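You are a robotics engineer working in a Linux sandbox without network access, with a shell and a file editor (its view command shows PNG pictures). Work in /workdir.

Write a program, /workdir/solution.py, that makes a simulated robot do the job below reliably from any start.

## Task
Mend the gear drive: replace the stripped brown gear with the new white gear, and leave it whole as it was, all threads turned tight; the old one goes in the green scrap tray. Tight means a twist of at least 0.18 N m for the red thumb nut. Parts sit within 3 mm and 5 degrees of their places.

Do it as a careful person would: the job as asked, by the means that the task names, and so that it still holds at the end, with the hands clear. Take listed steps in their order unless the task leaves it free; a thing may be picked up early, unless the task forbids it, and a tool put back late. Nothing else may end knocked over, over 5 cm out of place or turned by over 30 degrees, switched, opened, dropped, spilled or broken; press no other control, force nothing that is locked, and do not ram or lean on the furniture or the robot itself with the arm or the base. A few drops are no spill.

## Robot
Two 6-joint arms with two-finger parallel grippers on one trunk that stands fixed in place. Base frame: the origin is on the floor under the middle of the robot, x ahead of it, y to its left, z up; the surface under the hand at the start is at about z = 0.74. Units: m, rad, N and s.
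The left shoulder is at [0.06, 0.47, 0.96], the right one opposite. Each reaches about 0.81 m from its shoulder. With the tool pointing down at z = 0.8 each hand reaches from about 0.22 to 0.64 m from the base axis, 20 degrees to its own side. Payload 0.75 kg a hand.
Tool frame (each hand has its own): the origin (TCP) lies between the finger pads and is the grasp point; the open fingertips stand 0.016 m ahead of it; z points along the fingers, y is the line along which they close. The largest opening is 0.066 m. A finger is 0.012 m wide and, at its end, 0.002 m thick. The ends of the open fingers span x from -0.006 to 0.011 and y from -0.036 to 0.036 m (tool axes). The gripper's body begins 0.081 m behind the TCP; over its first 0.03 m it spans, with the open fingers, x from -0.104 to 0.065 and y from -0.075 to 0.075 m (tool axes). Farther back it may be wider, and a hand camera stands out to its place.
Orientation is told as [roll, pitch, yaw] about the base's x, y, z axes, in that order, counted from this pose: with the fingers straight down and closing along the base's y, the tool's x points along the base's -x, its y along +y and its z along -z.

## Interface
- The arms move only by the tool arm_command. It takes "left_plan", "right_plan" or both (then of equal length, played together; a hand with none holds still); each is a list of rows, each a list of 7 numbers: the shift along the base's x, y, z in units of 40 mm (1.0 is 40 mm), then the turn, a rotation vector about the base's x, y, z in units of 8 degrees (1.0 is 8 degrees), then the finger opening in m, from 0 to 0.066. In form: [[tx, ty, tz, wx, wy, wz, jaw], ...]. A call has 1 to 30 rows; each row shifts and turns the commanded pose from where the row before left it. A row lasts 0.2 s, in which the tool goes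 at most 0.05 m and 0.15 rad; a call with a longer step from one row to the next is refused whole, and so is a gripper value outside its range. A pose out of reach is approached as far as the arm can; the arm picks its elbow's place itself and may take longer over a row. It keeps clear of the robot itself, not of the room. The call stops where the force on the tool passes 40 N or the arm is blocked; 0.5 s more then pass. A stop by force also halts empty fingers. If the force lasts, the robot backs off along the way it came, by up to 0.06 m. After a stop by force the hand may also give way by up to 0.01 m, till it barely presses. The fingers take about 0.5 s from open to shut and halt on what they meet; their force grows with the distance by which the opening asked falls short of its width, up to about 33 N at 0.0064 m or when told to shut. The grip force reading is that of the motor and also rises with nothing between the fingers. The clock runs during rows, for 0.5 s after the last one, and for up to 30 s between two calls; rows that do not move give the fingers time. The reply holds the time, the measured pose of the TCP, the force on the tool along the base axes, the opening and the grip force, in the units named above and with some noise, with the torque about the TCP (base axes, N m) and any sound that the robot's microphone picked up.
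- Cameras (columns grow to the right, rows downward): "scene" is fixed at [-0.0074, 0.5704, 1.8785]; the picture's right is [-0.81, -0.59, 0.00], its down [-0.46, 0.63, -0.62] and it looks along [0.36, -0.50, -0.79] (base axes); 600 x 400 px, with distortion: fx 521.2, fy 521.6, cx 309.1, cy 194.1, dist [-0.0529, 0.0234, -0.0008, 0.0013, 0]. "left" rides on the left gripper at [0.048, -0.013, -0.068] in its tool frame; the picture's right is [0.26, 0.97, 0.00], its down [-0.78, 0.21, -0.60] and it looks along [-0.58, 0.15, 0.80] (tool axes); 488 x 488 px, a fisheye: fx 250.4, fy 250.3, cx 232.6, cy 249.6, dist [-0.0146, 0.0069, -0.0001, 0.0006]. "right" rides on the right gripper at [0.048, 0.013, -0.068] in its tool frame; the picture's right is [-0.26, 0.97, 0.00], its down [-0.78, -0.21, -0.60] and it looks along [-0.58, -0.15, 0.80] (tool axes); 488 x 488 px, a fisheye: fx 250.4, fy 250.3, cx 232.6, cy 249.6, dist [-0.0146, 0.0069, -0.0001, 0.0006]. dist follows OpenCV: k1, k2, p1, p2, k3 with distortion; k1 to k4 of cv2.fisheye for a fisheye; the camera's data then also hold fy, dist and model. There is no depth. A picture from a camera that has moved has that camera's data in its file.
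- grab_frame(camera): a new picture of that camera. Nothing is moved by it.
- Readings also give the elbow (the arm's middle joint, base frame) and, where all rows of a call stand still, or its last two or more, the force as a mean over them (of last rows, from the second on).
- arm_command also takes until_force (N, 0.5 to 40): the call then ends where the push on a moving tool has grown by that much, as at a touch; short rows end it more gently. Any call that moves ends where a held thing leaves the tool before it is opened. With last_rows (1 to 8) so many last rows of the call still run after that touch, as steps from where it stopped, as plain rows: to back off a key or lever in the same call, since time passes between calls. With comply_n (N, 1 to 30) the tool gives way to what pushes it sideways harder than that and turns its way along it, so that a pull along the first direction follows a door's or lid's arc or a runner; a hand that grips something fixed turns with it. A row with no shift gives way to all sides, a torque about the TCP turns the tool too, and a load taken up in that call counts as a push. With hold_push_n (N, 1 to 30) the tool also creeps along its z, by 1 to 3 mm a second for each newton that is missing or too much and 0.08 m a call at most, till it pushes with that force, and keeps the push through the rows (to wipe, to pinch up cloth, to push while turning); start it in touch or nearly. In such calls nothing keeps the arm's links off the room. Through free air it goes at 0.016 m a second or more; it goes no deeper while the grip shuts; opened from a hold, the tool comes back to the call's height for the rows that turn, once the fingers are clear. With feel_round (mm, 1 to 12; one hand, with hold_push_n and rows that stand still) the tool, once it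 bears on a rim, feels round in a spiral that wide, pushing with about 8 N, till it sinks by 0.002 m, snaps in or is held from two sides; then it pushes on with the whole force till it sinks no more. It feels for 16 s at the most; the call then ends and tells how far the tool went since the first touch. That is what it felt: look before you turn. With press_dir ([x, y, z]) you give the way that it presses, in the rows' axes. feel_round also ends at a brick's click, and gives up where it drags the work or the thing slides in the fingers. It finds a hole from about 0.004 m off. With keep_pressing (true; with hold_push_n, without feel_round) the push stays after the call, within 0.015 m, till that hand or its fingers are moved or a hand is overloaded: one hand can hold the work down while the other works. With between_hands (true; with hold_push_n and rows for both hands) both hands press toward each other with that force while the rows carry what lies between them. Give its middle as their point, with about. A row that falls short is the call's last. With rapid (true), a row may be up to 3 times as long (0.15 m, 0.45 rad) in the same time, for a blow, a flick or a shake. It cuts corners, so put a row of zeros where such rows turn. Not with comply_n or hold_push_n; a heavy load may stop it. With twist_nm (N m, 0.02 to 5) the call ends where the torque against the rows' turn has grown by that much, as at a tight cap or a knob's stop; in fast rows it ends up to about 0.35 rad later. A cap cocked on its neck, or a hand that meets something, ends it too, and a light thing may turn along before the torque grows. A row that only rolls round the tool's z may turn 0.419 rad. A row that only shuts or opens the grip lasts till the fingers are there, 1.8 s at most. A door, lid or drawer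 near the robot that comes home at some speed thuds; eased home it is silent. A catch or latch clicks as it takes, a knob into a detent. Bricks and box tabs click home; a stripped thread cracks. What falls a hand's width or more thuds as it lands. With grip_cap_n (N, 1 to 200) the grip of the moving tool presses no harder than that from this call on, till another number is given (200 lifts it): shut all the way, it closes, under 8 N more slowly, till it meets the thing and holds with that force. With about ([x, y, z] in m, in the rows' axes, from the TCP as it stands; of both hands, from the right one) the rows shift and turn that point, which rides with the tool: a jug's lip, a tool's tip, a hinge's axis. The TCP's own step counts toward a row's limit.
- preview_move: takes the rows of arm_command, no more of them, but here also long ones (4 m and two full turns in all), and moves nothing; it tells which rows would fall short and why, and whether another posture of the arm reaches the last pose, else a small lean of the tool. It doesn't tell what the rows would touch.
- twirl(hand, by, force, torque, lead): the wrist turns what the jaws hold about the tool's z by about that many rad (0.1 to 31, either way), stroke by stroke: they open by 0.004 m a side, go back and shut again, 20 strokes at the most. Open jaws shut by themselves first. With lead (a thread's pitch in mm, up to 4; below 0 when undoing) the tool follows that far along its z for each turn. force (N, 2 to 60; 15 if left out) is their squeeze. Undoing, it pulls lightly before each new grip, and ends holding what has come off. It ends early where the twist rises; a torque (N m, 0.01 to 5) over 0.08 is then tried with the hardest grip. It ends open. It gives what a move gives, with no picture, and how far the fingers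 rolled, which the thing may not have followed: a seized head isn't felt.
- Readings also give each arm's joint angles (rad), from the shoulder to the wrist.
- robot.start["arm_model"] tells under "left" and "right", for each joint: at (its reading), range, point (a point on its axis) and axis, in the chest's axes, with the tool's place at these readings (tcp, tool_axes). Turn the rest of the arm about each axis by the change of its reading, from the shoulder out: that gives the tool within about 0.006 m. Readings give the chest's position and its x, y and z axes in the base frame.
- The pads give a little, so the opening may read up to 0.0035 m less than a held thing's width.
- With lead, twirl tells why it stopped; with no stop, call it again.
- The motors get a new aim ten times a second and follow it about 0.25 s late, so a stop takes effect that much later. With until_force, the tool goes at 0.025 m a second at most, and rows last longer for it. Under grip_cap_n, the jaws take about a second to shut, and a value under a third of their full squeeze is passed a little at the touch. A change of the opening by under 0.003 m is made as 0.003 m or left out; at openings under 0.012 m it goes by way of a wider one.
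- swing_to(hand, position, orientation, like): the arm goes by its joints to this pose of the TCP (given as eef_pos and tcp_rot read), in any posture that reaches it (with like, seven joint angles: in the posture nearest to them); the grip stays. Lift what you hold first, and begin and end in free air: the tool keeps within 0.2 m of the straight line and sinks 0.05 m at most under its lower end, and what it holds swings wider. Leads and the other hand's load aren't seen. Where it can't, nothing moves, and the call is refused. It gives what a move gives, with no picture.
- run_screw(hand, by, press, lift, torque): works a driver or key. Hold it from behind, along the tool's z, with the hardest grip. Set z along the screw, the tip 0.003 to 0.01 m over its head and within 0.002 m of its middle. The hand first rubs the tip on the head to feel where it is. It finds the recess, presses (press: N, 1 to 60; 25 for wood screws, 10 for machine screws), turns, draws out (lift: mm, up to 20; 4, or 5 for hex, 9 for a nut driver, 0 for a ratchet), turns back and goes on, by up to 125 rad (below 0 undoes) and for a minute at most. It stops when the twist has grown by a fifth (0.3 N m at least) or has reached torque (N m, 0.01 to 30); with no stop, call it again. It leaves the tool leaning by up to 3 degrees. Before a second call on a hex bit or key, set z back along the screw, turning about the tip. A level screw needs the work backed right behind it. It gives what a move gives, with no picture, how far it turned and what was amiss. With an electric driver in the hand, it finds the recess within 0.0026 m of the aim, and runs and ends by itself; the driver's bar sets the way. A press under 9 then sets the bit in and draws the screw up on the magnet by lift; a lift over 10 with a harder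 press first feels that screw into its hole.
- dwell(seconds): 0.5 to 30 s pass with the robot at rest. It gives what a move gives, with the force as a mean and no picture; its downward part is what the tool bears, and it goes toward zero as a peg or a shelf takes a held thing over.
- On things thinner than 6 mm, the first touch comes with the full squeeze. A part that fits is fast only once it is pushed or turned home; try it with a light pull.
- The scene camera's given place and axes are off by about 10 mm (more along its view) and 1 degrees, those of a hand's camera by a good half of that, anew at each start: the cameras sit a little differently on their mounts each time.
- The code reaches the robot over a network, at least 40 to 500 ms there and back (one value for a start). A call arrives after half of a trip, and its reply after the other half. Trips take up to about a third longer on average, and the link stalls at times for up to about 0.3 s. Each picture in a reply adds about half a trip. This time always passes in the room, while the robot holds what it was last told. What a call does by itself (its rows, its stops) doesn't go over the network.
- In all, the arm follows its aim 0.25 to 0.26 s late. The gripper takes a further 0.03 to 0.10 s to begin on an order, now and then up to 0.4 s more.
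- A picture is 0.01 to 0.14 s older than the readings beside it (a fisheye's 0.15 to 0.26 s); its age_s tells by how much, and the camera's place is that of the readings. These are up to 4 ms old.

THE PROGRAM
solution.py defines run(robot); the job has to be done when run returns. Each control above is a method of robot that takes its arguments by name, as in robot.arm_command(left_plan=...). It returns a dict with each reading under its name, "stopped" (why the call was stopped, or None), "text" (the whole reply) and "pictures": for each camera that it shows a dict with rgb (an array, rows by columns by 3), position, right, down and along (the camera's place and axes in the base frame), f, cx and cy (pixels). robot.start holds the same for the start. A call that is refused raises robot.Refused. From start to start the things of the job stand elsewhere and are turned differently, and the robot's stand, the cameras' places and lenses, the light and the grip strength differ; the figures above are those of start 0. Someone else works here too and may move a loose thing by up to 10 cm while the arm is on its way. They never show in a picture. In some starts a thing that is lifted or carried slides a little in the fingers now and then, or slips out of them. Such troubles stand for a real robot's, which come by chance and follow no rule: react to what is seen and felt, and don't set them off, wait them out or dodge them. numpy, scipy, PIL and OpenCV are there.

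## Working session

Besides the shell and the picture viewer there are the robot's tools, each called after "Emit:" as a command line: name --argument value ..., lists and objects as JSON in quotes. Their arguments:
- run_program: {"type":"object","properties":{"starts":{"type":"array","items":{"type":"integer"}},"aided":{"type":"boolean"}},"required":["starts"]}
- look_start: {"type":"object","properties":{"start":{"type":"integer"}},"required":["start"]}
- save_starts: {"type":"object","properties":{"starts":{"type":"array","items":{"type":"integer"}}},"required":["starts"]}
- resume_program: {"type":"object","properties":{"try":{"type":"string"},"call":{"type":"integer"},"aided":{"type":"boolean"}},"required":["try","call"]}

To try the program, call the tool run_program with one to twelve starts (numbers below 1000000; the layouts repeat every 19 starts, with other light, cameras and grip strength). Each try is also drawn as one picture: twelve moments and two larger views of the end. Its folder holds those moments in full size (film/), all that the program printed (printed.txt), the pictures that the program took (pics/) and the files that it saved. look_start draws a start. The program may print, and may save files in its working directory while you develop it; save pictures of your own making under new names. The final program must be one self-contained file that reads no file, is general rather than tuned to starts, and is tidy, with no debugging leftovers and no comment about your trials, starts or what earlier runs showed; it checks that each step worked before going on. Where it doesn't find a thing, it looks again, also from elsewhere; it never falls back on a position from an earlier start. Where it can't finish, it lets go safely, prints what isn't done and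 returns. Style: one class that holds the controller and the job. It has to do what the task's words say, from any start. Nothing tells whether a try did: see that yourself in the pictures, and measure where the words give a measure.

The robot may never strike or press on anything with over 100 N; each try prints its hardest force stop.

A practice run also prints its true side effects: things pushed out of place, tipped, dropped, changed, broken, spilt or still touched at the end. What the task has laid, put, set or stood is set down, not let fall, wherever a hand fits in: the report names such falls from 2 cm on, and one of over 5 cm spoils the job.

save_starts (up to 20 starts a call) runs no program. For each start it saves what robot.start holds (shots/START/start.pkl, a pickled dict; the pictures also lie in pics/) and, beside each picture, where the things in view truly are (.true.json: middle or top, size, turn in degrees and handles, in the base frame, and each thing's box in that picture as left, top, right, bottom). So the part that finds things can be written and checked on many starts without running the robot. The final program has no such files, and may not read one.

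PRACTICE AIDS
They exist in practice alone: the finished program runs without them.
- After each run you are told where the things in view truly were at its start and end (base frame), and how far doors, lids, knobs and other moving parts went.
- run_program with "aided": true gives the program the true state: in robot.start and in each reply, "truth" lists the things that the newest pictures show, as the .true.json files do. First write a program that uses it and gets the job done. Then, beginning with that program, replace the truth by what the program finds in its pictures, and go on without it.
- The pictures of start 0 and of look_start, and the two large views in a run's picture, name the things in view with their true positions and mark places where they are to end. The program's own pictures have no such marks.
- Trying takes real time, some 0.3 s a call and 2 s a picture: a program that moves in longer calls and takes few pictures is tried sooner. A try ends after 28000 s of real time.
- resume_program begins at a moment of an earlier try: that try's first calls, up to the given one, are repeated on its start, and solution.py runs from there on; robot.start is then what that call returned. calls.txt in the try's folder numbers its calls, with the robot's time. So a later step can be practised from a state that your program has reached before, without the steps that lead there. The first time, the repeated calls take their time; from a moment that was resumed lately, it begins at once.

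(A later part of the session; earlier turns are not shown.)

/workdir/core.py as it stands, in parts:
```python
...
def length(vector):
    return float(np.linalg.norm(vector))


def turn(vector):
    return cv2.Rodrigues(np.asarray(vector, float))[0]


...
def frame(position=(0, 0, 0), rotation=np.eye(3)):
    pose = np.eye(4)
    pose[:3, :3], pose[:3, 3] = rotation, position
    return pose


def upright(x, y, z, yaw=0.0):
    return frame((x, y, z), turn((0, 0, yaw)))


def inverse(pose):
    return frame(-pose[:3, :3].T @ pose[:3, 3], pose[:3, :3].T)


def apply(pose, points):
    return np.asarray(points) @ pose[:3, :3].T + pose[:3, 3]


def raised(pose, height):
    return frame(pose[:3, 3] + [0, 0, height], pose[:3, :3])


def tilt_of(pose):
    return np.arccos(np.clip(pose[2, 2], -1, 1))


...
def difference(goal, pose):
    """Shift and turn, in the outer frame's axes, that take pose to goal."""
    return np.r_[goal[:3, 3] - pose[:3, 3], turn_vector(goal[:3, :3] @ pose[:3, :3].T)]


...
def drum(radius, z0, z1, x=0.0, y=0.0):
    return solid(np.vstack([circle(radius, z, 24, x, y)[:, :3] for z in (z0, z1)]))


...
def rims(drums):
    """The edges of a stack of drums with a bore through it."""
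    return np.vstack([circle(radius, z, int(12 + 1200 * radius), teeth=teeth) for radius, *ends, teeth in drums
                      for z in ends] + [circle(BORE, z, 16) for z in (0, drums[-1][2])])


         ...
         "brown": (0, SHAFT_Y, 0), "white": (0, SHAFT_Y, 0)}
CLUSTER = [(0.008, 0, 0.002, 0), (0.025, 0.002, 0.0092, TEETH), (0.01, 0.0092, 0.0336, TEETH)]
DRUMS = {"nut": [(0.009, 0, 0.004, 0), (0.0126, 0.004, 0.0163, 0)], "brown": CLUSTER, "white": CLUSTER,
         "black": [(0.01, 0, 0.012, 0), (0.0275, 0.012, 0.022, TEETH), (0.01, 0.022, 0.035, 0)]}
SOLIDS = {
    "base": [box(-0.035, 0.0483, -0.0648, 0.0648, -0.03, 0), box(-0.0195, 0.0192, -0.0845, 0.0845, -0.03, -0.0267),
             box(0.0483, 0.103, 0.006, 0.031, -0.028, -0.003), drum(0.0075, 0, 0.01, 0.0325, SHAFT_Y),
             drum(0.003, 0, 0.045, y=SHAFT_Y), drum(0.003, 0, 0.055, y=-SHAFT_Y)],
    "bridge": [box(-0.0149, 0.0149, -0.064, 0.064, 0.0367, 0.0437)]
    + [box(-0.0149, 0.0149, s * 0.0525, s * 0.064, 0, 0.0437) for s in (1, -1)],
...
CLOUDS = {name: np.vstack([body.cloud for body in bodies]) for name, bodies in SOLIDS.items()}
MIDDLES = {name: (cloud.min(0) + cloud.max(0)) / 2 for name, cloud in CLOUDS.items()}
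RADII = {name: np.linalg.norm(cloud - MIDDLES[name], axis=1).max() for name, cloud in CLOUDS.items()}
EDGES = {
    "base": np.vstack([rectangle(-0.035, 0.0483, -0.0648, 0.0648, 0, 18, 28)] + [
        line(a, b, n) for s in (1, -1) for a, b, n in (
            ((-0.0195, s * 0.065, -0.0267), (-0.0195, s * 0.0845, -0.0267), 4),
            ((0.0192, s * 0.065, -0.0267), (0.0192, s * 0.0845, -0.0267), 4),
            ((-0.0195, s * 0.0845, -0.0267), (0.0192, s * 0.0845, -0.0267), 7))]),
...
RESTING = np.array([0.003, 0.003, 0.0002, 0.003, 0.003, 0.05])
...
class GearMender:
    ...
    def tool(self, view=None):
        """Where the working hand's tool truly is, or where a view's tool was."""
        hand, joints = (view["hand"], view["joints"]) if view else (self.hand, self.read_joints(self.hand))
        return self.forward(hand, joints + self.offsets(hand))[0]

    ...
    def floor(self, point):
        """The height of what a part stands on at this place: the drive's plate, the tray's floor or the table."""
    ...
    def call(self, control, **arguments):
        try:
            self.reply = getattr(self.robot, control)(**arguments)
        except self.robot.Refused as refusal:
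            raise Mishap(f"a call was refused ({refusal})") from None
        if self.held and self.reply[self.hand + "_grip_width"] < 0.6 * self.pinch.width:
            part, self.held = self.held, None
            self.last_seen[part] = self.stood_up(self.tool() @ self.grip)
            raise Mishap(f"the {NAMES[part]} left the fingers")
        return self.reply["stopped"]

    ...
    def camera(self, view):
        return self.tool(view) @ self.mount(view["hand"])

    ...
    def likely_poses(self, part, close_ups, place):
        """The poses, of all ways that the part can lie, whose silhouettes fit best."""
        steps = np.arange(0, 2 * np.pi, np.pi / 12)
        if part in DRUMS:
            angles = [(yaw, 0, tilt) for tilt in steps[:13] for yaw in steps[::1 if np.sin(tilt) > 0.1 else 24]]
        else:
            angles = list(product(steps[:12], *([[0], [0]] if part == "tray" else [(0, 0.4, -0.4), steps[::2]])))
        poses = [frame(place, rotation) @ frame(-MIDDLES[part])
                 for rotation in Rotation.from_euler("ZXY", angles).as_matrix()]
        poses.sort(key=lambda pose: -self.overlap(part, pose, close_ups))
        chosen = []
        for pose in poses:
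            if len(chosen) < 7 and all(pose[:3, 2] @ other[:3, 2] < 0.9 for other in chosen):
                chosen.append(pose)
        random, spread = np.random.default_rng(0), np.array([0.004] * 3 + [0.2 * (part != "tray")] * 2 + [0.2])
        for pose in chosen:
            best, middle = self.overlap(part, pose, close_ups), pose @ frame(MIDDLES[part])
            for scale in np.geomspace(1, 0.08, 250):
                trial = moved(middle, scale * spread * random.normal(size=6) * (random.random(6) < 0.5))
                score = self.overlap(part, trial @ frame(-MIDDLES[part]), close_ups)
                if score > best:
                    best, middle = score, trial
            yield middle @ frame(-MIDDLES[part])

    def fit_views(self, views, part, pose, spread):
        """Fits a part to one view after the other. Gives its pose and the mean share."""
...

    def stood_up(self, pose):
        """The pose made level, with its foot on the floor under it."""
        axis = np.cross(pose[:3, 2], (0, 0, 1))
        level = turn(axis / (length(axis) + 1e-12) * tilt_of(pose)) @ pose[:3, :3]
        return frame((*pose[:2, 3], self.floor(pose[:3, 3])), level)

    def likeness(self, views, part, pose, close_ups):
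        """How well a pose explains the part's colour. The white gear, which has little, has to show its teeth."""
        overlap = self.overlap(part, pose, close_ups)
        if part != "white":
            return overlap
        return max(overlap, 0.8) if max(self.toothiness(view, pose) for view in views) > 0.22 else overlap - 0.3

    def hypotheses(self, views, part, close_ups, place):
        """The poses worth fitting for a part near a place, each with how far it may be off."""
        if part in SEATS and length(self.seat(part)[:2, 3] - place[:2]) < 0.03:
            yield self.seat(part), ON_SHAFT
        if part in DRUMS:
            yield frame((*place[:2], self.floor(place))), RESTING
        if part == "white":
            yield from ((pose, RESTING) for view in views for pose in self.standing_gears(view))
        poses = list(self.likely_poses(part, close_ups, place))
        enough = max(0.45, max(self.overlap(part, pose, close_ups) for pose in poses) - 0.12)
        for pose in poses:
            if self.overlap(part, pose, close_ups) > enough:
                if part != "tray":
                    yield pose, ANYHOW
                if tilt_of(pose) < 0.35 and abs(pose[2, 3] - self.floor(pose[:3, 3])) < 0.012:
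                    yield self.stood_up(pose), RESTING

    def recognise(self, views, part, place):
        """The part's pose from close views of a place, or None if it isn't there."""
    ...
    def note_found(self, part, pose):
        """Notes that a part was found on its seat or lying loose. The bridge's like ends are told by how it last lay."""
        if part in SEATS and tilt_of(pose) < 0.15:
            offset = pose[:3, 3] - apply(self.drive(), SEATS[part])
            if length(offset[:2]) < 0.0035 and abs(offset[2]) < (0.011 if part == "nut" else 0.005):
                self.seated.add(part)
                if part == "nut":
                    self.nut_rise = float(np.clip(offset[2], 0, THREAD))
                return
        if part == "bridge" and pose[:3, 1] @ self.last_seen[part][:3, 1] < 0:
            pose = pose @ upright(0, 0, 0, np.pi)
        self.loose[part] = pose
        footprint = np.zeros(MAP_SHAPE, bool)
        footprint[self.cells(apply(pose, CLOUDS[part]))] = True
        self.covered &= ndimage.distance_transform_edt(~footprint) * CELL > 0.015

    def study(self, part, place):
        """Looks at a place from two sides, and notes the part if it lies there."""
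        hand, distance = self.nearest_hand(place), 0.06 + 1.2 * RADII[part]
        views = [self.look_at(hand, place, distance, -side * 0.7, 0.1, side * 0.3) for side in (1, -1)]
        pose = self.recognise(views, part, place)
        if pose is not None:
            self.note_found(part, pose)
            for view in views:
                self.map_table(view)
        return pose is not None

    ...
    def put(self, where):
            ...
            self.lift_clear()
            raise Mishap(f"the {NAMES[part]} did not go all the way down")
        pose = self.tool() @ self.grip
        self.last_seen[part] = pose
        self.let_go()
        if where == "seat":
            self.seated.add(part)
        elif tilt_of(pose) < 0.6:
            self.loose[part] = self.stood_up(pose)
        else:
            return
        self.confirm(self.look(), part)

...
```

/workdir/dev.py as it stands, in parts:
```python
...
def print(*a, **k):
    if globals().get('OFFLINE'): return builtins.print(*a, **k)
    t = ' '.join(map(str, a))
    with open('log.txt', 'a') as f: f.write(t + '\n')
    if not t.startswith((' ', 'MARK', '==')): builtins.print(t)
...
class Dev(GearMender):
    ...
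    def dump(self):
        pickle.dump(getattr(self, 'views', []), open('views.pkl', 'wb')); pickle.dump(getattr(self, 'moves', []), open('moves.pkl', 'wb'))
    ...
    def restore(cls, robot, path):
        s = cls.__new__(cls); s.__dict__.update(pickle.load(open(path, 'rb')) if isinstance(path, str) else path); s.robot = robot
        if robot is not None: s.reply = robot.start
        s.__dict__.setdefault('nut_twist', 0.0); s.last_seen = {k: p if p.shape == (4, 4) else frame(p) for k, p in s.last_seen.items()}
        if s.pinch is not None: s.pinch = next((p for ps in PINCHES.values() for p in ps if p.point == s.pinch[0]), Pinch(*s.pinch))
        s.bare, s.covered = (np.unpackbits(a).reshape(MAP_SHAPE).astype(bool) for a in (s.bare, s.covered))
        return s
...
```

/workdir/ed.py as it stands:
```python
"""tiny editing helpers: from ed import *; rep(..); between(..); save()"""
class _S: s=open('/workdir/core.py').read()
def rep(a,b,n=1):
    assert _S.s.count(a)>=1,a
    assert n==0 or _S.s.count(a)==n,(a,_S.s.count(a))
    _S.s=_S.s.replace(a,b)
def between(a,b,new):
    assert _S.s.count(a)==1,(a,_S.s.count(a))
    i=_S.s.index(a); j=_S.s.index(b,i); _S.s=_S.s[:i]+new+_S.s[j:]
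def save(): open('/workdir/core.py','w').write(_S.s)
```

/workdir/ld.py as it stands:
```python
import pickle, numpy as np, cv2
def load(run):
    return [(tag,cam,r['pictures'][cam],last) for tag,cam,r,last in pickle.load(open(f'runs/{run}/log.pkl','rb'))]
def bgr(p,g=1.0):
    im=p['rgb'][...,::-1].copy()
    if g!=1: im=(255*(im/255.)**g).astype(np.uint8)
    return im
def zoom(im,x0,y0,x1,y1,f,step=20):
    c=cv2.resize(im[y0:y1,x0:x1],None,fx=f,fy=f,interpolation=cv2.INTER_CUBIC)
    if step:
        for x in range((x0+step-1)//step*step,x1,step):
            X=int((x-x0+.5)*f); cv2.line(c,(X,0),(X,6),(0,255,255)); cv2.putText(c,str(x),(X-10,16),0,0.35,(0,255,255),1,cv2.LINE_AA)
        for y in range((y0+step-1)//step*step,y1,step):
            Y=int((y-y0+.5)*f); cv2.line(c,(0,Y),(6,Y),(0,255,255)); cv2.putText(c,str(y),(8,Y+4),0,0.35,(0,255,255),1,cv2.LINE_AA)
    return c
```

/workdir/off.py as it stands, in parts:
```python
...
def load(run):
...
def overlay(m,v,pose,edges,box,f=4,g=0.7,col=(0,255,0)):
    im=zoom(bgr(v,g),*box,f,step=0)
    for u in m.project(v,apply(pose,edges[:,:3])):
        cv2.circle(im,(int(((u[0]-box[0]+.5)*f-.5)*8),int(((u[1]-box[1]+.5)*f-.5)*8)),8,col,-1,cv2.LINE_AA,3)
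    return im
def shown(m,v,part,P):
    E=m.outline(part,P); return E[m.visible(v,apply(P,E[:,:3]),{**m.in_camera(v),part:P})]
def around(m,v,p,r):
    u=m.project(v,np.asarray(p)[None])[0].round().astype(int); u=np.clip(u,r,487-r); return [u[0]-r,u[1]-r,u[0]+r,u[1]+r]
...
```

View /workdir/v/a.png

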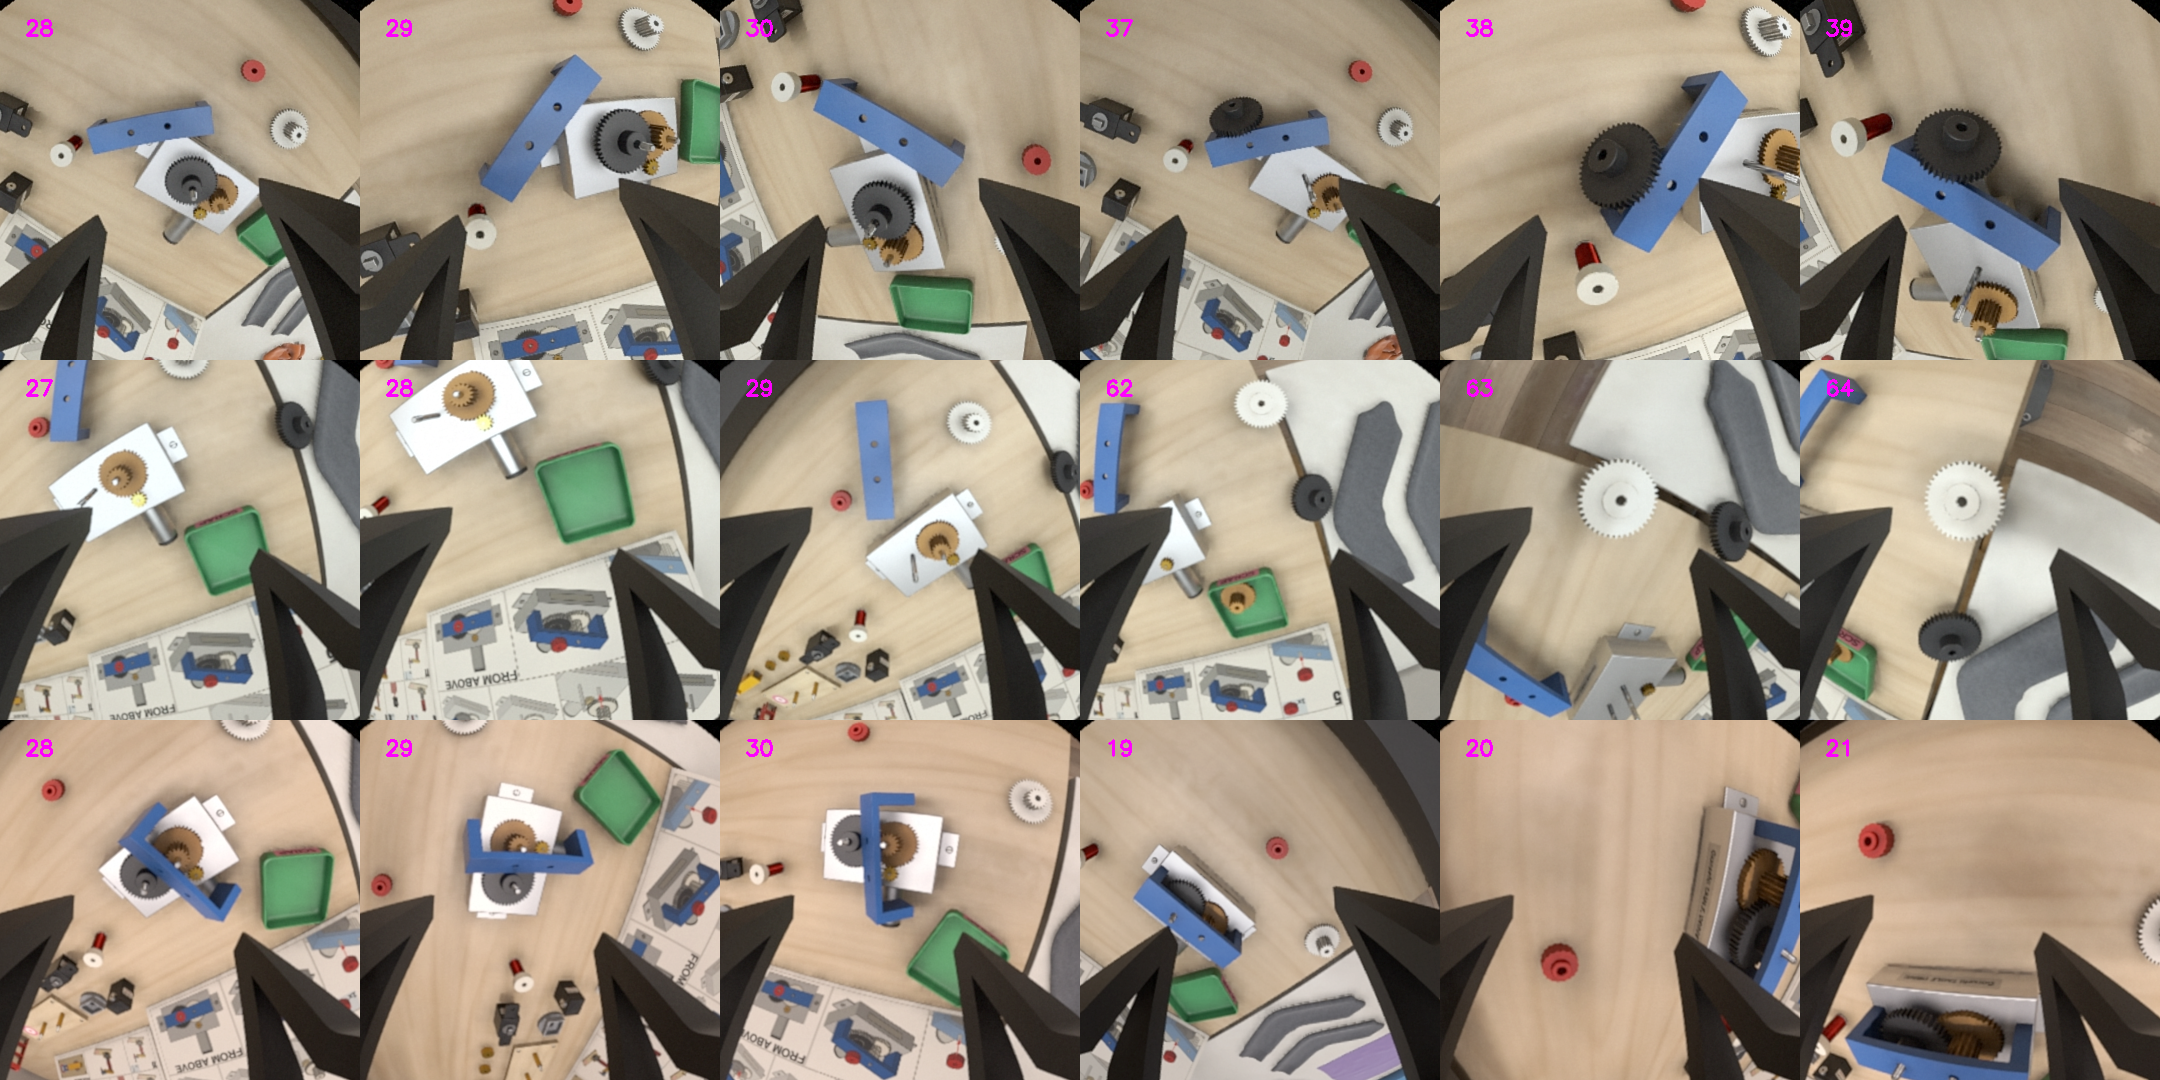

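```bash
cd /workdir && sed -n '/#### 20/,/#### 21/p' v/o.txt | head -24; sed -n '/#### 31/,$p' v/o.txt | tail -22;  grep -A28 "^DROP black" runs/019_start22/log.txt | grep "= black" | cut -c1-150
```

```text
#### 20
DROP nut at [ 0.338 -0.011  0.843] share 1.0 tilt 50
Mishap: the red thumb nut left the fingers.
   = nut mid [ 0.2781 -0.0358  0.7461] tilt 0 iou 0.78 share 0.60 merit 1.50 T [0.283, -0.036, 0.748] 177.0 180
OK nut 250.5
  plan bridge->table 1.0s ('left', (0, 0, 0.04), 'z', array([-0. , -0.1, -1. ]), 'y', array([-1.  ,  0.01,  0.  ]), 0.568)
  aim table [0.3325 0.01   0.7378] tilt 0 z [-0.03  0.1  -0.99] grip [3.4 0.  4.2] pitch -5.8
DROP bridge at [0.387 0.009 0.872] share 0.3 tilt 32
Mishap: the blue bridge left the fingers.
   = bridge mid [0.4372 0.0252 0.7806] tilt 48 iou 0.84 share 0.53 merit 1.37 T [0.437, 0.029, 0.793] -175.0 50
  plan bridge->table 0.0s None
Mishap: the fingers can't get at the blue bridge.
   = bridge mid [0.4327 0.0278 0.7884] tilt 36 iou 0.83 share 0.57 merit 1.41 T [0.437, 0.029, 0.793] -175.0 50
  plan bridge->table 0.0s None
Mishap: the fingers can't get at the blue bridge.
   = bridge mid [0.4373 0.0249 0.7798] tilt 48 iou 0.82 share 0.50 merit 1.33 T [0.437, 0.029, 0.793] -175.0 50
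  plan bridge->table 0.0s None
Mishap: the fingers can't get at the blue bridge.
   = bridge mid [0.4354 0.0257 0.7829] tilt 49 iou 0.84 share 0.54 merit 1.38 T [0.437, 0.029, 0.793] -175.0 50
  plan bridge->table 0.0s None
Mishap: the fingers can't get at the blue bridge.
   = bridge mid [0.4345 0.0264 0.7848] tilt 49 iou 0.86 share 0.59 merit 1.47 T [0.437, 0.029, 0.793] -175.0 50
  plan bridge->table 0.0s None
Mishap: the fingers can't get at the blue bridge.
DROP bridge at [0.302 0.106 0.838] share 1.0 tilt 29
Mishap: the blue bridge left the fingers.
   = bridge mid [0.3091 0.0892 0.7601] tilt 0 iou 0.82 share 0.76 merit 1.70 T [0.308, 0.085, 0.761] -37.0 0
OK bridge 240.2
  plan black->table 0.8s ('left', (0, 0, 0.031), 'z', array([ 0.,  0., -1.]), 'y', array([-1.  , -0.01,  0.  ]), 0.558)
  aim table [0.4275 0.215  0.7381] tilt 0 z [-0. -0. -1.] grip [ 3.5  0.  10.6] pitch -0.2
DROP black at [0.426 0.111 0.877] share 0.4 tilt 38
Mishap: the black gear left the fingers.
   = black mid [ 0.5814 -0.1371  0.7622] tilt 51 iou 0.76 share 0.20 merit 0.97 T [0.452, 0.272, 0.756] -166.0 26
FAILED black the black gear was not found
  plan brown->tray 0.8s ('left', (0, 0, 0.02), 'z', array([ 0.  , -0.2 , -0.98]), 'y', array([1.  , 0.01, 0.  ]), 0.505)
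  aim tray [0.5658 0.1497 0.7419] tilt 0 z [ 0.17 -0.1  -0.98] grip [ 4.1  0.  10.2] pitch 11.3
DROP brown at [0.565 0.15  0.837] share 1.0 tilt 43
Mishap: the brown gear left the fingers.
   = brown mid [0.5557 0.1385 0.7584] tilt 0 iou 0.95 share 0.61 merit 1.67 T [0.555, 0.131, 0.76] -39.0 0
OK brown 427.3
  plan white->table 0.4s ('left', (0, 0, 0.02), 'z', array([-0., -0., -1.]), 'y', array([ 0.71,  0.71, -0.  ]), 0.393)
  aim table [0.415  0.2125 0.738 ] tilt 0 z [-0.  0. -1.] grip [4.2 0.  8.9] pitch -0.1
DROP white at [0.416 0.212 0.815] share 1.0 tilt 45
Mishap: the white gear left the fingers.
   = white mid [0.3286 0.2617 0.7848] tilt 0 iou 0.80 share 0.33 merit 1.24 T [0.332, 0.254, 0.756] -88.0 180
FAILED white the white gear was not found
   = black mid [ 0.4087 -0.1549  0.7565] tilt 0 iou 0.67 share 0.19 merit 0.97 T [0.404, -0.159, 0.765] -55.0 120
   = black mid [ 0.4079 -0.1612  0.7558] tilt 56 iou 0.69 share 0.37 merit 0.92 T [0.404, -0.159, 0.765] -55.0 120
   = black mid [ 0.4115 -0.1576  0.7474] tilt 136 iou 0.67 share 0.26 merit 0.69 T [0.404, -0.159, 0.765] -55.0 120
   = black mid [ 0.4054 -0.1584  0.7527] tilt 164 iou 0.69 share 0.17 merit 0.78 T [0.404, -0.159, 0.765] -55.0 120
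   = black mid [ 0.4054 -0.1586  0.753 ] tilt 158 iou 0.70 share 0.17 merit 0.79 T [0.404, -0.159, 0.765] -55.0 120
   = black mid [ 0.4046 -0.1574  0.7492] tilt 59 iou 0.70 share 0.20 merit 0.62 T [0.404, -0.159, 0.765] -55.0 120
   = black mid [ 0.4062 -0.1611  0.7598] tilt 19 iou 0.71 share 0.23 merit 0.95 T [0.404, -0.159, 0.765] -55.0 120
   = black mid [ 0.4059 -0.1617  0.7605] tilt 21 iou 0.70 share 0.24 merit 0.95 T [0.404, -0.159, 0.765] -55.0 120
```

```bash
cd /workdir && cat > mkset.py <<'E'
"""collect studies (recognise calls) with truth"""
from off import *
import glob,re,sys
S=[]
for f in sorted(sum((glob.glob(f'runs/{p}_*/log.txt') for p in sys.argv[1:]),[])):
    run=f.split('/')[1]; vs=[]; seen={}
    for l in open(f):
        a=re.match(r'\s+fit \d+ v(\d+) ',l)
        if a: vs.append(int(a[1]))
        a=re.match(r'\s+= (\w+) mid (\[.*?\]).*merit (\S+) T (\[.*\]) (\S+) (\S+)',l)
        if a and len(vs)>=2:
            key=(a[1],vs[-2],vs[-1]); mid=np.array(a[2][1:-1].split(),float)
            if key not in seen or float(a[3])>seen[key][0]: seen[key]=(float(a[3]),mid,eval(a[4]),float(a[5]),float(a[6]))
    if not seen: continue
    L=pickle.load(open(f'runs/{run}/views.pkl','rb')); done={}
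    for (part,i,j),(merit,mid,T,yaw,tilt) in seen.items():
        if j!=i+1: continue
        k=(part,tuple(T)); done[k]=done.get(k,0)+1
        if done[k]>3: continue
        t0=[t for t in L[0][1]['reply']['truth'] if 'bridge' in t['name']]
        S.append(dict(run=run,part=part,ij=(i,j),views=[L[i][0],L[j][0]],snap=L[j][1],mid=mid,T=np.array(T),yaw=yaw,tilt=tilt,drive=t0 and t0[0]['centre']))
print(len(S)); pickle.dump(S,open('v/set.pkl','wb'))
E
python mkset.py 017 018 019
cat > t31.py <<'E'
from off import *
import sys
from multiprocessing import Pool
S=pickle.load(open('v/set.pkl','rb'))
def prep(s):
    m=Dev.restore(None,copy.deepcopy(s['snap'])); m.sightings=[]; m.quiet=True
    V=[{k:x for k,x in v.items() if k not in('colours','warmth','blind')} for v in s['views']]
    for v in V: v['image']=cv2.GaussianBlur(v['rgb'].astype(np.float32),(0,0),0.6)
    off=np.r_[np.array(s['drive'][:2])-m.state[24:26],0.77-m.state[26]] if s['drive'] else np.zeros(3)
    return m,V,s['T']-off
def one(n):
    cv2.setNumThreads(1)
    s=S[n]; m,V,T=prep(s); part=s['part']; R=[]; m.tell=lambda *a:R.append(a)
    there=length(s['mid']-T)<0.04
    t=time.process_time(); p=m.recognise(V,part,s['mid']+[0.004,-0.003,0.003]); t=time.process_time()-t; R.sort(key=lambda a:-a[4])
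    e=[m.camera(v)[:3,3]-s['mid'] for v in V]; ang=np.degrees(np.arccos(e[0]@e[1]/length(e[0])/length(e[1])))
    b=R[0] if R else (part,np.eye(4),0,0,0); err=(apply(b[1],MIDDLES[part])-T)*1e3; tl=np.degrees(tilt_of(b[1]))
    dt=abs(tl-s['tilt']); dt=min(dt,abs(180-tl-s['tilt'])) if part=='black' else dt
    ok=(p is None) if not there else (p is not None and length(err)<7 and dt<12)
    return ok,there,s['tilt'],b[4],t,f"{n} {'ok ' if ok else 'BAD'} {s['run'][2:]} {part} {s['ij']} {'' if there else 'ABSENT'} ang {ang:.0f} Ttilt {s['tilt']:.0f} got {tl:.0f} err {err.round()} {np.round(b[2:],2)} t {t:.1f}"
if __name__=='__main__':
    ids=[int(a) for a in sys.argv[1:]] or range(len(S))
    with Pool(os.cpu_count()) as P: O=P.map(one,ids,1)
    for o in O:
        if not o[0] or (o[1] and o[2]>5) or sys.argv[1:]: print(o[-1])
    print(sum(o[0] for o in O),'of',len(O),'min upright merit',np.sort([o[3] for o in O if o[1] and o[2]<5])[:5].round(2),'max absent',np.sort([o[3] for o in O if not o[1]])[-4:].round(2),'mean t',np.mean([o[4] for o in O]).round(1))
E
nproc; time OMP_NUM_THREADS=1 python t31.py
```

```text
130
2
1 BAD 7_start0 white (16, 17) ABSENT ang 18 Ttilt 0 got 0 err [2. 1. 1.] [0.8  0.43 1.34] t 1.4
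17 BAD 7_start18 white (47, 48) ABSENT ang 15 Ttilt 0 got 0 err [1. 1. 0.] [0.8  0.78 1.69] t 1.4
26 BAD 7_start6 white (36, 37) ABSENT ang 31 Ttilt 0 got 0 err [-1. -1.  3.] [0.8  0.61 1.52] t 1.6
27 BAD 7_start6 white (38, 39) ABSENT ang 39 Ttilt 0 got 0 err [-1.  1.  1.] [0.8  0.6  1.51] t 1.4
80 BAD 9_start20 nut (25, 26)  ang 12 Ttilt 180 got 0 err [-1.  1.  0.] [0.79 0.6  1.5 ] t 0.7
81 BAD 9_start20 bridge (29, 30)  ang 14 Ttilt 50 got 49 err [ 3. -3. -8.] [0.86 0.55 1.42] t 0.7
82 BAD 9_start20 bridge (32, 33)  ang 15 Ttilt 50 got 115 err [-0. -2. -4.] [0.83 0.42 1.24] t 0.9
83 BAD 9_start20 bridge (35, 36)  ang 15 Ttilt 50 got 35 err [  4.  -3. -12.] [0.82 0.45 1.27] t 0.7
84 ok  9_start20 black (99, 100)  ang 16 Ttilt 138 got 135 err [-1.  1.  3.] [0.94 0.44 1.37] t 0.9
92 ok  9_start21 nut (20, 21)  ang 13 Ttilt 90 got 90 err [ 1.  1. -1.] [0.79 0.54 1.33] t 0.7
103 BAD 9_start22 bridge (29, 30)  ang 18 Ttilt 0 got 19 err [ 6.  7. -4.] [0.9  0.73 1.5 ] t 0.8
104 BAD 9_start22 bridge (34, 35)  ang 17 Ttilt 0 got 19 err [ 7.  6. -6.] [0.92 0.74 1.5 ] t 0.7
105 BAD 9_start22 black (38, 39)  ang 12 Ttilt 120 got 121 err [ 1.  2. -5.] [0.7  0.4  1.01] t 0.9
108 BAD 9_start22 brown (62, 63)  ang 20 Ttilt 42 got 0 err [  4.   1. -13.] [0.81 0.38 1.29] t 0.8
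109 BAD 9_start22 brown (68, 69)  ang 24 Ttilt 42 got 174 err [  2.   5. -14.] [0.89 0.4  1.27] t 0.8
110 BAD 9_start22 brown (71, 72)  ang 21 Ttilt 42 got 18 err [-2.  3.  5.] [0.88 0.41 1.3 ] t 0.8
121 BAD 9_start31 nut (20, 21)  ang 16 Ttilt 180 got 0 err [-0. -1.  0.] [0.79 0.57 1.48] t 0.7
127 BAD 9_start31 white (63, 64)  ang 18 Ttilt 180 got 0 err [-6. -1. 31.] [0.8  0.3  1.21] t 1.5
128 BAD 9_start31 white (65, 66)  ang 19 Ttilt 180 got 0 err [-3.  0. 31.] [0.8  0.3  1.21] t 1.5
129 BAD 9_start31 white (68, 69)  ang 22 Ttilt 180 got 0 err [-6. -1. 31.] [0.8  0.28 1.19] t 1.5
112 of 130 min upright merit [1.37 1.5  1.5  1.51 1.52] max absent [1.34 1.51 1.52 1.69] mean t 0.9
real	0m57.271s
user	1m50.369s
sys	0m1.960s
```

```bash
cd /workdir && cat > e1.py <<'E'
from ed import *
between('''    def stood_up(self, pose):''','''    def likeness(''','''    def laid_flat(self, part, pose):
        """The pose turned onto the side that is most nearly down, and set on the floor under it."""
        down, middle = -pose[2, :3], apply(pose, MIDDLES[part])
        side = down * (abs(down) == abs(down).max())
        if part in DRUMS and not side[2]:
            side = down * [1, 1, 0]
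        rotation = pose[:3, :3] @ Rotation.align_vectors([down], [side])[0].as_matrix()
        pose = frame(middle, rotation) @ frame(-MIDDLES[part])
        return raised(pose, self.floor(middle) - apply(pose, CLOUDS[part])[:, 2].min())

''')
rep("self.stood_up(self.tool() @ self.grip)","self.laid_flat(part, self.tool() @ self.grip)")
rep("self.loose[part] = self.stood_up(pose)","self.loose[part] = self.laid_flat(part, pose)")
rep('''        if part in DRUMS:
            yield frame((*place[:2], self.floor(place))), RESTING
''','''        for flip in (0, np.pi) if part in DRUMS else ():
            yield self.laid_flat(part, frame(place, turn((flip, 0, 0)))), RESTING
''')
rep('''                if tilt_of(pose) < 0.35 and abs(pose[2, 3] - self.floor(pose[:3, 3])) < 0.012:
                    yield self.stood_up(pose), RESTING
''','''                flat = self.laid_flat(part, pose)
                if length(difference(flat, pose)[3:]) < 0.35 and abs(flat[2, 3] - pose[2, 3]) < 0.015:
                    yield flat, RESTING
''')
rep('''        if part == "bridge" and pose[:3, 1] @ self.last_seen[part][:3, 1] < 0:
            pose = pose @ upright(0, 0, 0, np.pi)
''','''        if part in LIKE_ENDS and pose[:3, LIKE_ENDS[part]] @ self.last_seen[part][:3, LIKE_ENDS[part]] < 0:
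            half_turn = turn(np.pi * np.eye(3)[LIKE_ENDS[part] - 2])
            pose = pose @ frame(MIDDLES[part], half_turn) @ frame(-MIDDLES[part])
''')
rep('''The bridge's like ends are told by how it last lay."""''','''Like ends are told apart by how it last lay."""''')
rep('''CLUSTER = [(0.008''','''# The axis of each part whose two ends look the same.
LIKE_ENDS = {"bridge": 1, "black": 2}
CLUSTER = [(0.008''')
rep("distance, -side * 0.7, 0.1, side * 0.3) for side","distance, side * 0.7, 0.05, side * 0.22) for side")
save()
E
python e1.py; sed -i "s/    there=length(s\['mid'\]-T)<0.04/    there=length(s['mid']-T)<0.04 or part=='white' and s['run']<'018' and n in (1,17,26,27)/" t31.py;  time OMP_NUM_THREADS=1 python t31.py
```

```text
80 BAD 9_start20 nut (25, 26)  ang 12 Ttilt 180 got 0 err [-1.  1.  0.] [0.79 0.6  1.5 ] t 0.9
81 BAD 9_start20 bridge (29, 30)  ang 14 Ttilt 50 got 49 err [ 3. -3. -8.] [0.86 0.55 1.42] t 0.8
82 BAD 9_start20 bridge (32, 33)  ang 15 Ttilt 50 got 115 err [-0. -2. -4.] [0.83 0.42 1.24] t 1.1
83 BAD 9_start20 bridge (35, 36)  ang 15 Ttilt 50 got 35 err [  4.  -3. -12.] [0.82 0.45 1.27] t 0.8
84 ok  9_start20 black (99, 100)  ang 16 Ttilt 138 got 135 err [-1.  1.  3.] [0.94 0.44 1.37] t 1.2
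92 ok  9_start21 nut (20, 21)  ang 13 Ttilt 90 got 90 err [ 1.  0. -0.] [0.79 0.51 1.4 ] t 1.2
104 BAD 9_start22 bridge (34, 35)  ang 17 Ttilt 0 got 19 err [ 7.  6. -6.] [0.92 0.74 1.5 ] t 0.9
105 BAD 9_start22 black (38, 39)  ang 12 Ttilt 120 got 121 err [ 1.  2. -5.] [0.7  0.4  1.01] t 1.1
108 BAD 9_start22 brown (62, 63)  ang 20 Ttilt 42 got 180 err [  2.   5. -13.] [0.89 0.39 1.37] t 1.3
109 BAD 9_start22 brown (68, 69)  ang 24 Ttilt 42 got 180 err [  3.   4. -13.] [0.88 0.4  1.36] t 1.2
110 BAD 9_start22 brown (71, 72)  ang 21 Ttilt 42 got 180 err [  2.   5. -13.] [0.88 0.42 1.39] t 1.1
121 BAD 9_start31 nut (20, 21)  ang 16 Ttilt 180 got 0 err [-0. -1.  0.] [0.79 0.57 1.48] t 0.9
127 BAD 9_start31 white (63, 64)  ang 18 Ttilt 180 got 0 err [-6. -1. 31.] [0.8  0.3  1.21] t 1.6
128 BAD 9_start31 white (65, 66)  ang 19 Ttilt 180 got 0 err [-3.  0. 31.] [0.8  0.3  1.21] t 1.6
129 BAD 9_start31 white (68, 69)  ang 22 Ttilt 180 got 0 err [-6. -1. 31.] [0.8  0.28 1.19] t 1.6
117 of 130 min upright merit [1.34 1.37 1.5  1.51 1.51] max absent [0.72 0.85 0.98 0.98] mean t 1.0
real	1m6.762s
user	2m8.698s
sys	0m2.046s
```

```bash
cd /workdir && cat > t32.py <<'E'
# show top hypotheses of set items as overlays
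from t31 import *
rows=[]
for n in map(int,sys.argv[2:]):
    s=S[n]; m,V,T=prep(s); part=s['part']; R=[]; m.tell=lambda *a:R.append(a)
    m.recognise(V,part,s['mid']+[0.004,-0.003,0.003]); R.sort(key=lambda a:-a[4]); row=[]; shownp=[]
    for b in R:
        if any(length(difference(b[1],o)[:3])<0.003 and b[1][:3,2]@o[:3,2]>0.98 for o in shownp): continue
        shownp.append(b[1])
        print(n,part,'Ttilt',s['tilt'],'tilt %.0f'%np.degrees(tilt_of(b[1])),((apply(b[1],MIDDLES[part])-T)*1e3).round(),np.round(b[2:],2))
        if len(shownp)>int(sys.argv[1]): continue
        for v in V:
            c=inverse(m.camera(v)); P=c@b[1]; r=int(250*RADII[part]/length(apply(c,T))*1.25)
            row.append(cv2.resize(overlay(m,v,P,shown(m,v,part,P),around(m,v,apply(c,T),r),f=max(2,160//r)),(320,320)))
    rows.append(np.hstack(row+[row[0]*0]*(2*int(sys.argv[1])-len(row))))
cv2.imwrite('v/a.png',np.vstack(rows))
E
python t32.py 3 80 121 127 109 | awk '{c[$1]++; if(c[$1]<=5) print}'
```

```text
80 nut Ttilt 180.0 tilt 0 [-1.  1.  0.] [0.79 0.6  1.5 ]
80 nut Ttilt 180.0 tilt 180 [0. 1. 0.] [0.82 0.53 1.44]
80 nut Ttilt 180.0 tilt 90 [-1.  2.  4.] [0.8  0.37 1.27]
80 nut Ttilt 180.0 tilt 159 [-1.  1.  2.] [0.84 0.4  1.23]
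80 nut Ttilt 180.0 tilt 82 [-1.  3.  1.] [0.82 0.44 1.21]
121 nut Ttilt 180.0 tilt 0 [-0. -1.  0.] [0.79 0.57 1.48]
121 nut Ttilt 180.0 tilt 180 [-0. -2.  0.] [0.83 0.51 1.44]
121 nut Ttilt 180.0 tilt 78 [ 0. -4. -2.] [0.82 0.5  1.23]
121 nut Ttilt 180.0 tilt 90 [ 0. -2.  4.] [0.79 0.34 1.22]
121 nut Ttilt 180.0 tilt 48 [-1. -1. -4.] [0.82 0.47 1.19]
127 white Ttilt 180.0 tilt 0 [-6. -1. 31.] [0.8  0.3  1.21]
127 white Ttilt 180.0 tilt 50 [-16.  28.  72.] [0.24 0.17 0.42]
127 white Ttilt 180.0 tilt 150 [-10.  40.  68.] [0.28 0.18 0.41]
127 white Ttilt 180.0 tilt 145 [-12.  38.  61.] [0.27 0.13 0.39]
127 white Ttilt 180.0 tilt 161 [-14.  35.  69.] [0.29 0.15 0.37]
109 brown Ttilt 42.0 tilt 180 [  3.   4. -13.] [0.88 0.4  1.36]
109 brown Ttilt 42.0 tilt 27 [-1.  8.  5.] [0.88 0.34 1.23]
109 brown Ttilt 42.0 tilt 35 [5. 9. 1.] [0.89 0.33 1.22]
109 brown Ttilt 42.0 tilt 171 [  2.   5. -17.] [0.89 0.38 1.21]
109 brown Ttilt 42.0 tilt 154 [  4.  -0. -16.] [0.88 0.41 1.2 ]
```

View /workdir/v/a.png

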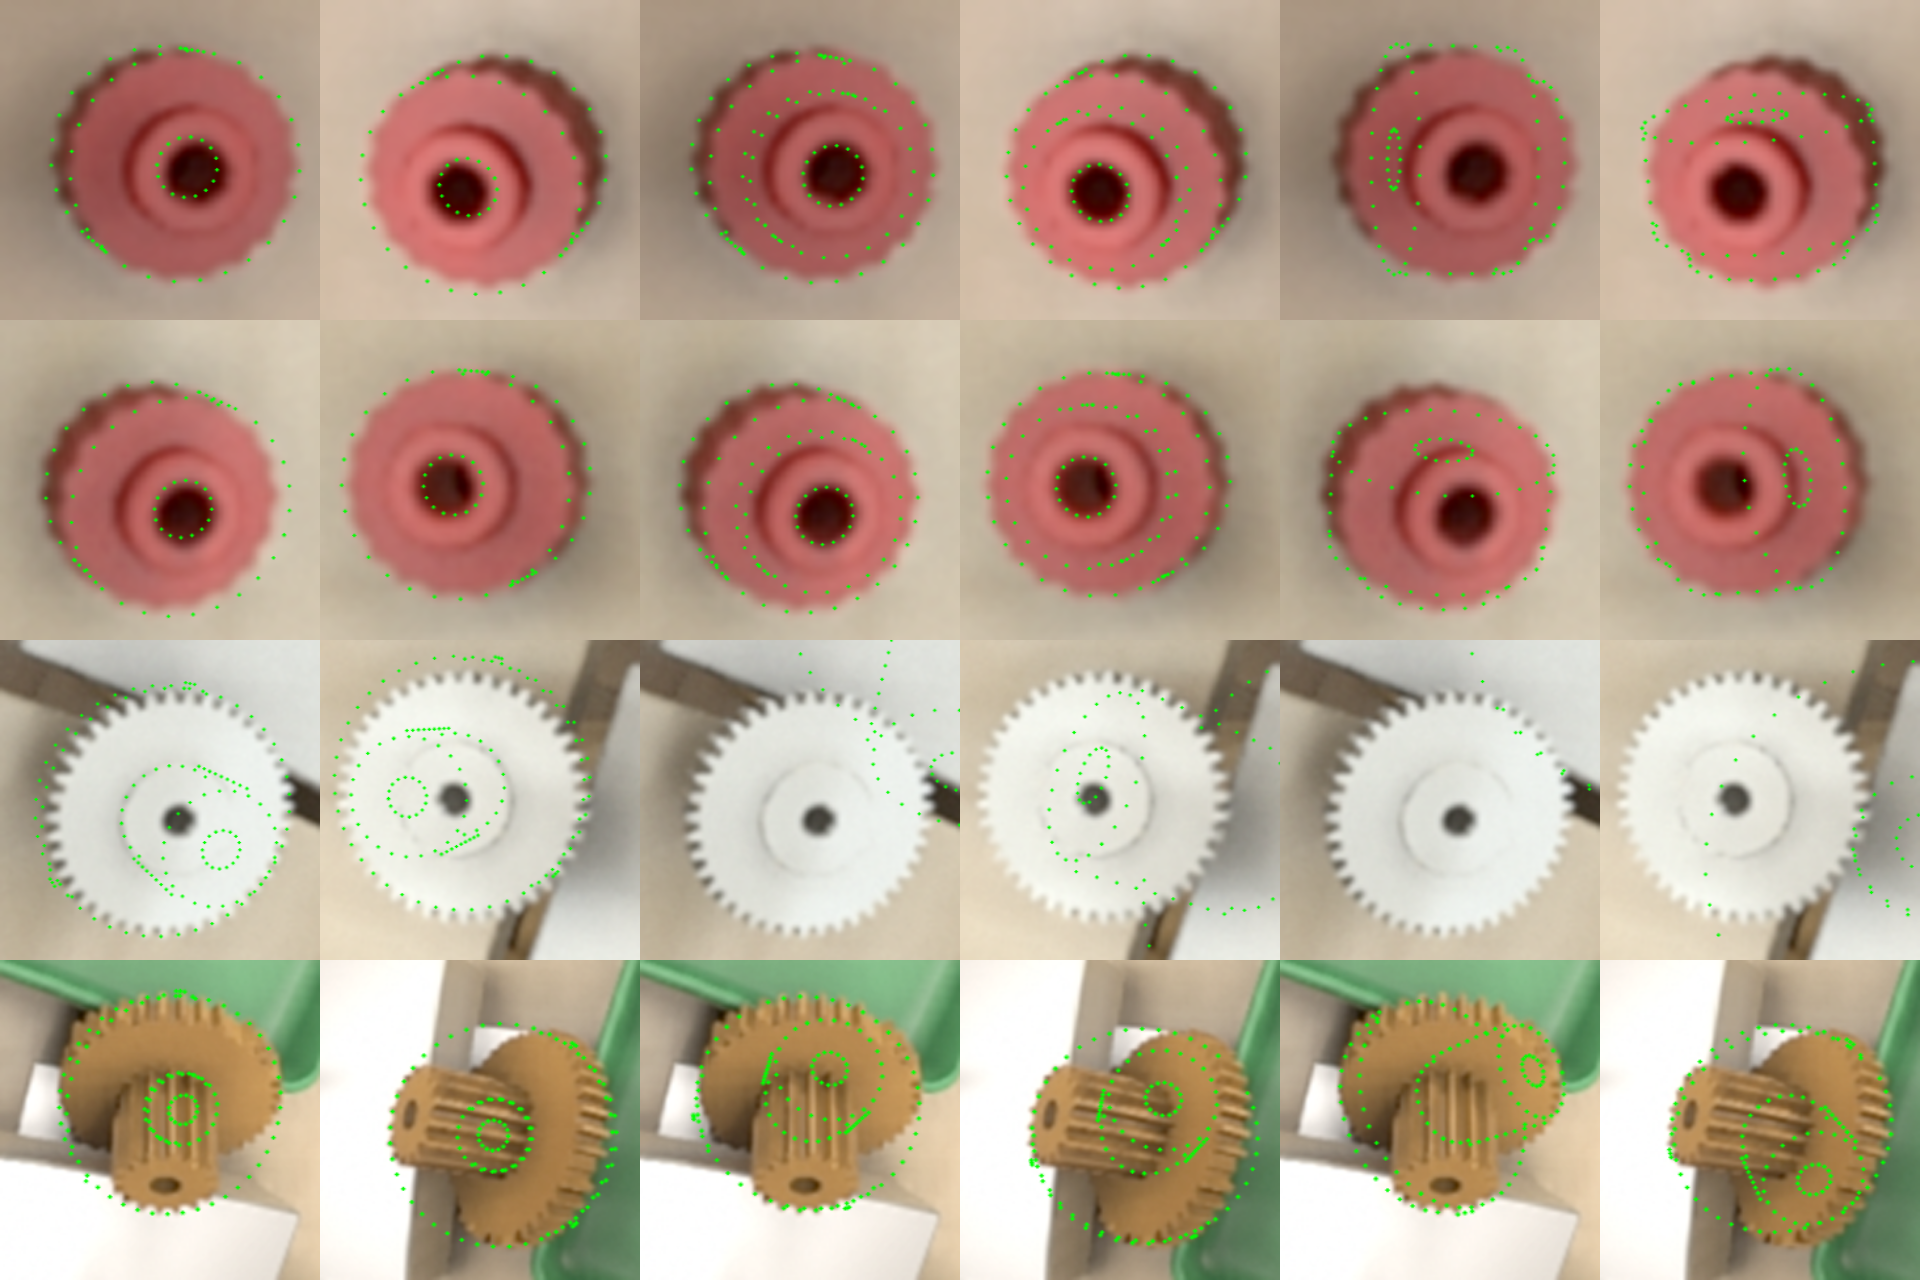

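```bash
cd /workdir && cat > t33.py <<'E'
from t31 import *
import off
def setnut(rc,hc,rb,H):
    d=[(rc,0,hc,0),(rb,hc,H,0)]
    DRUMS['nut']=d; SOLIDS['nut']=[drum(*s[:3]) for s in d]; CLOUDS['nut']=np.vstack([b.cloud for b in SOLIDS['nut']]); EDGES['nut']=rims(d); MIDDLES['nut']=np.array([0,0,H/2])
items=[]
for n in [80,121]+[i for i,s in enumerate(S) if s['part']=='nut' and s['tilt']<5 and length(s['mid']-s['T'])<0.02][:4]:
    m,V,T=prep(S[n]); items.append((m,V,S[n]['mid'],np.radians(S[n]['tilt'])))
def score(p):
    setnut(*p); out=[]
    for m,V,mid,t in items:
        P=m.laid_flat('nut',frame(mid,turn((t,0,0)))@frame(-MIDDLES['nut']))
        out.append(m.fit_views(V,'nut',P,RESTING)[1])
    return np.array(out)
p=np.array([0.0062,0.005,0.0126,0.0163])
for it in range(2):
  for k,vals in enumerate((np.arange(55,71,3)*1e-4,np.arange(30,81,10)*1e-4,np.arange(118,130,2)*1e-4,np.arange(150,176,5)*1e-4)):
    R=[]
    for x in vals:
        q=p.copy(); q[k]=x; R.append(score(q))
    R=np.array(R); print(k,vals*1e3,R[:,:2].mean(1).round(2),R[:,2:].mean(1).round(2)); p[k]=vals[(R[:,:2].mean(1)+R[:,2:].mean(1)).argmax()]
print(p)
E
OMP_NUM_THREADS=1 python t33.py; python t32.py 1 92 >/dev/null; cp v/a.png v/b.png
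```

```text
0 [5.5 5.8 6.1 6.4 6.7 7. ] [0.67 0.71 0.73 0.73 0.7  0.69] [0.81 0.81 0.81 0.81 0.81 0.81]
1 [3. 4. 5. 6. 7. 8.] [0.7  0.72 0.73 0.71 0.67 0.63] [0.77 0.79 0.81 0.8  0.78 0.75]
2 [11.8 12.  12.2 12.4 12.6 12.8] [0.53 0.57 0.63 0.69 0.73 0.74] [0.45 0.52 0.63 0.73 0.81 0.83]
3 [15.  15.5 16.  16.5 17.  17.5] [0.74 0.75 0.75 0.74 0.73 0.72] [0.82 0.84 0.84 0.83 0.81 0.79]
0 [5.5 5.8 6.1 6.4 6.7 7. ] [0.68 0.72 0.75 0.74 0.72 0.7 ] [0.84 0.84 0.84 0.84 0.84 0.84]
1 [3. 4. 5. 6. 7. 8.] [0.7  0.73 0.75 0.73 0.7  0.65] [0.79 0.82 0.84 0.84 0.82 0.79]
2 [11.8 12.  12.2 12.4 12.6 12.8] [0.52 0.56 0.62 0.68 0.73 0.75] [0.44 0.5  0.6  0.72 0.8  0.84]
3 [15.  15.5 16.  16.5 17.  17.5] [0.74 0.75 0.75 0.74 0.73 0.72] [0.82 0.84 0.84 0.83 0.81 0.79]
[0.0061 0.005  0.0128 0.016 ]
```

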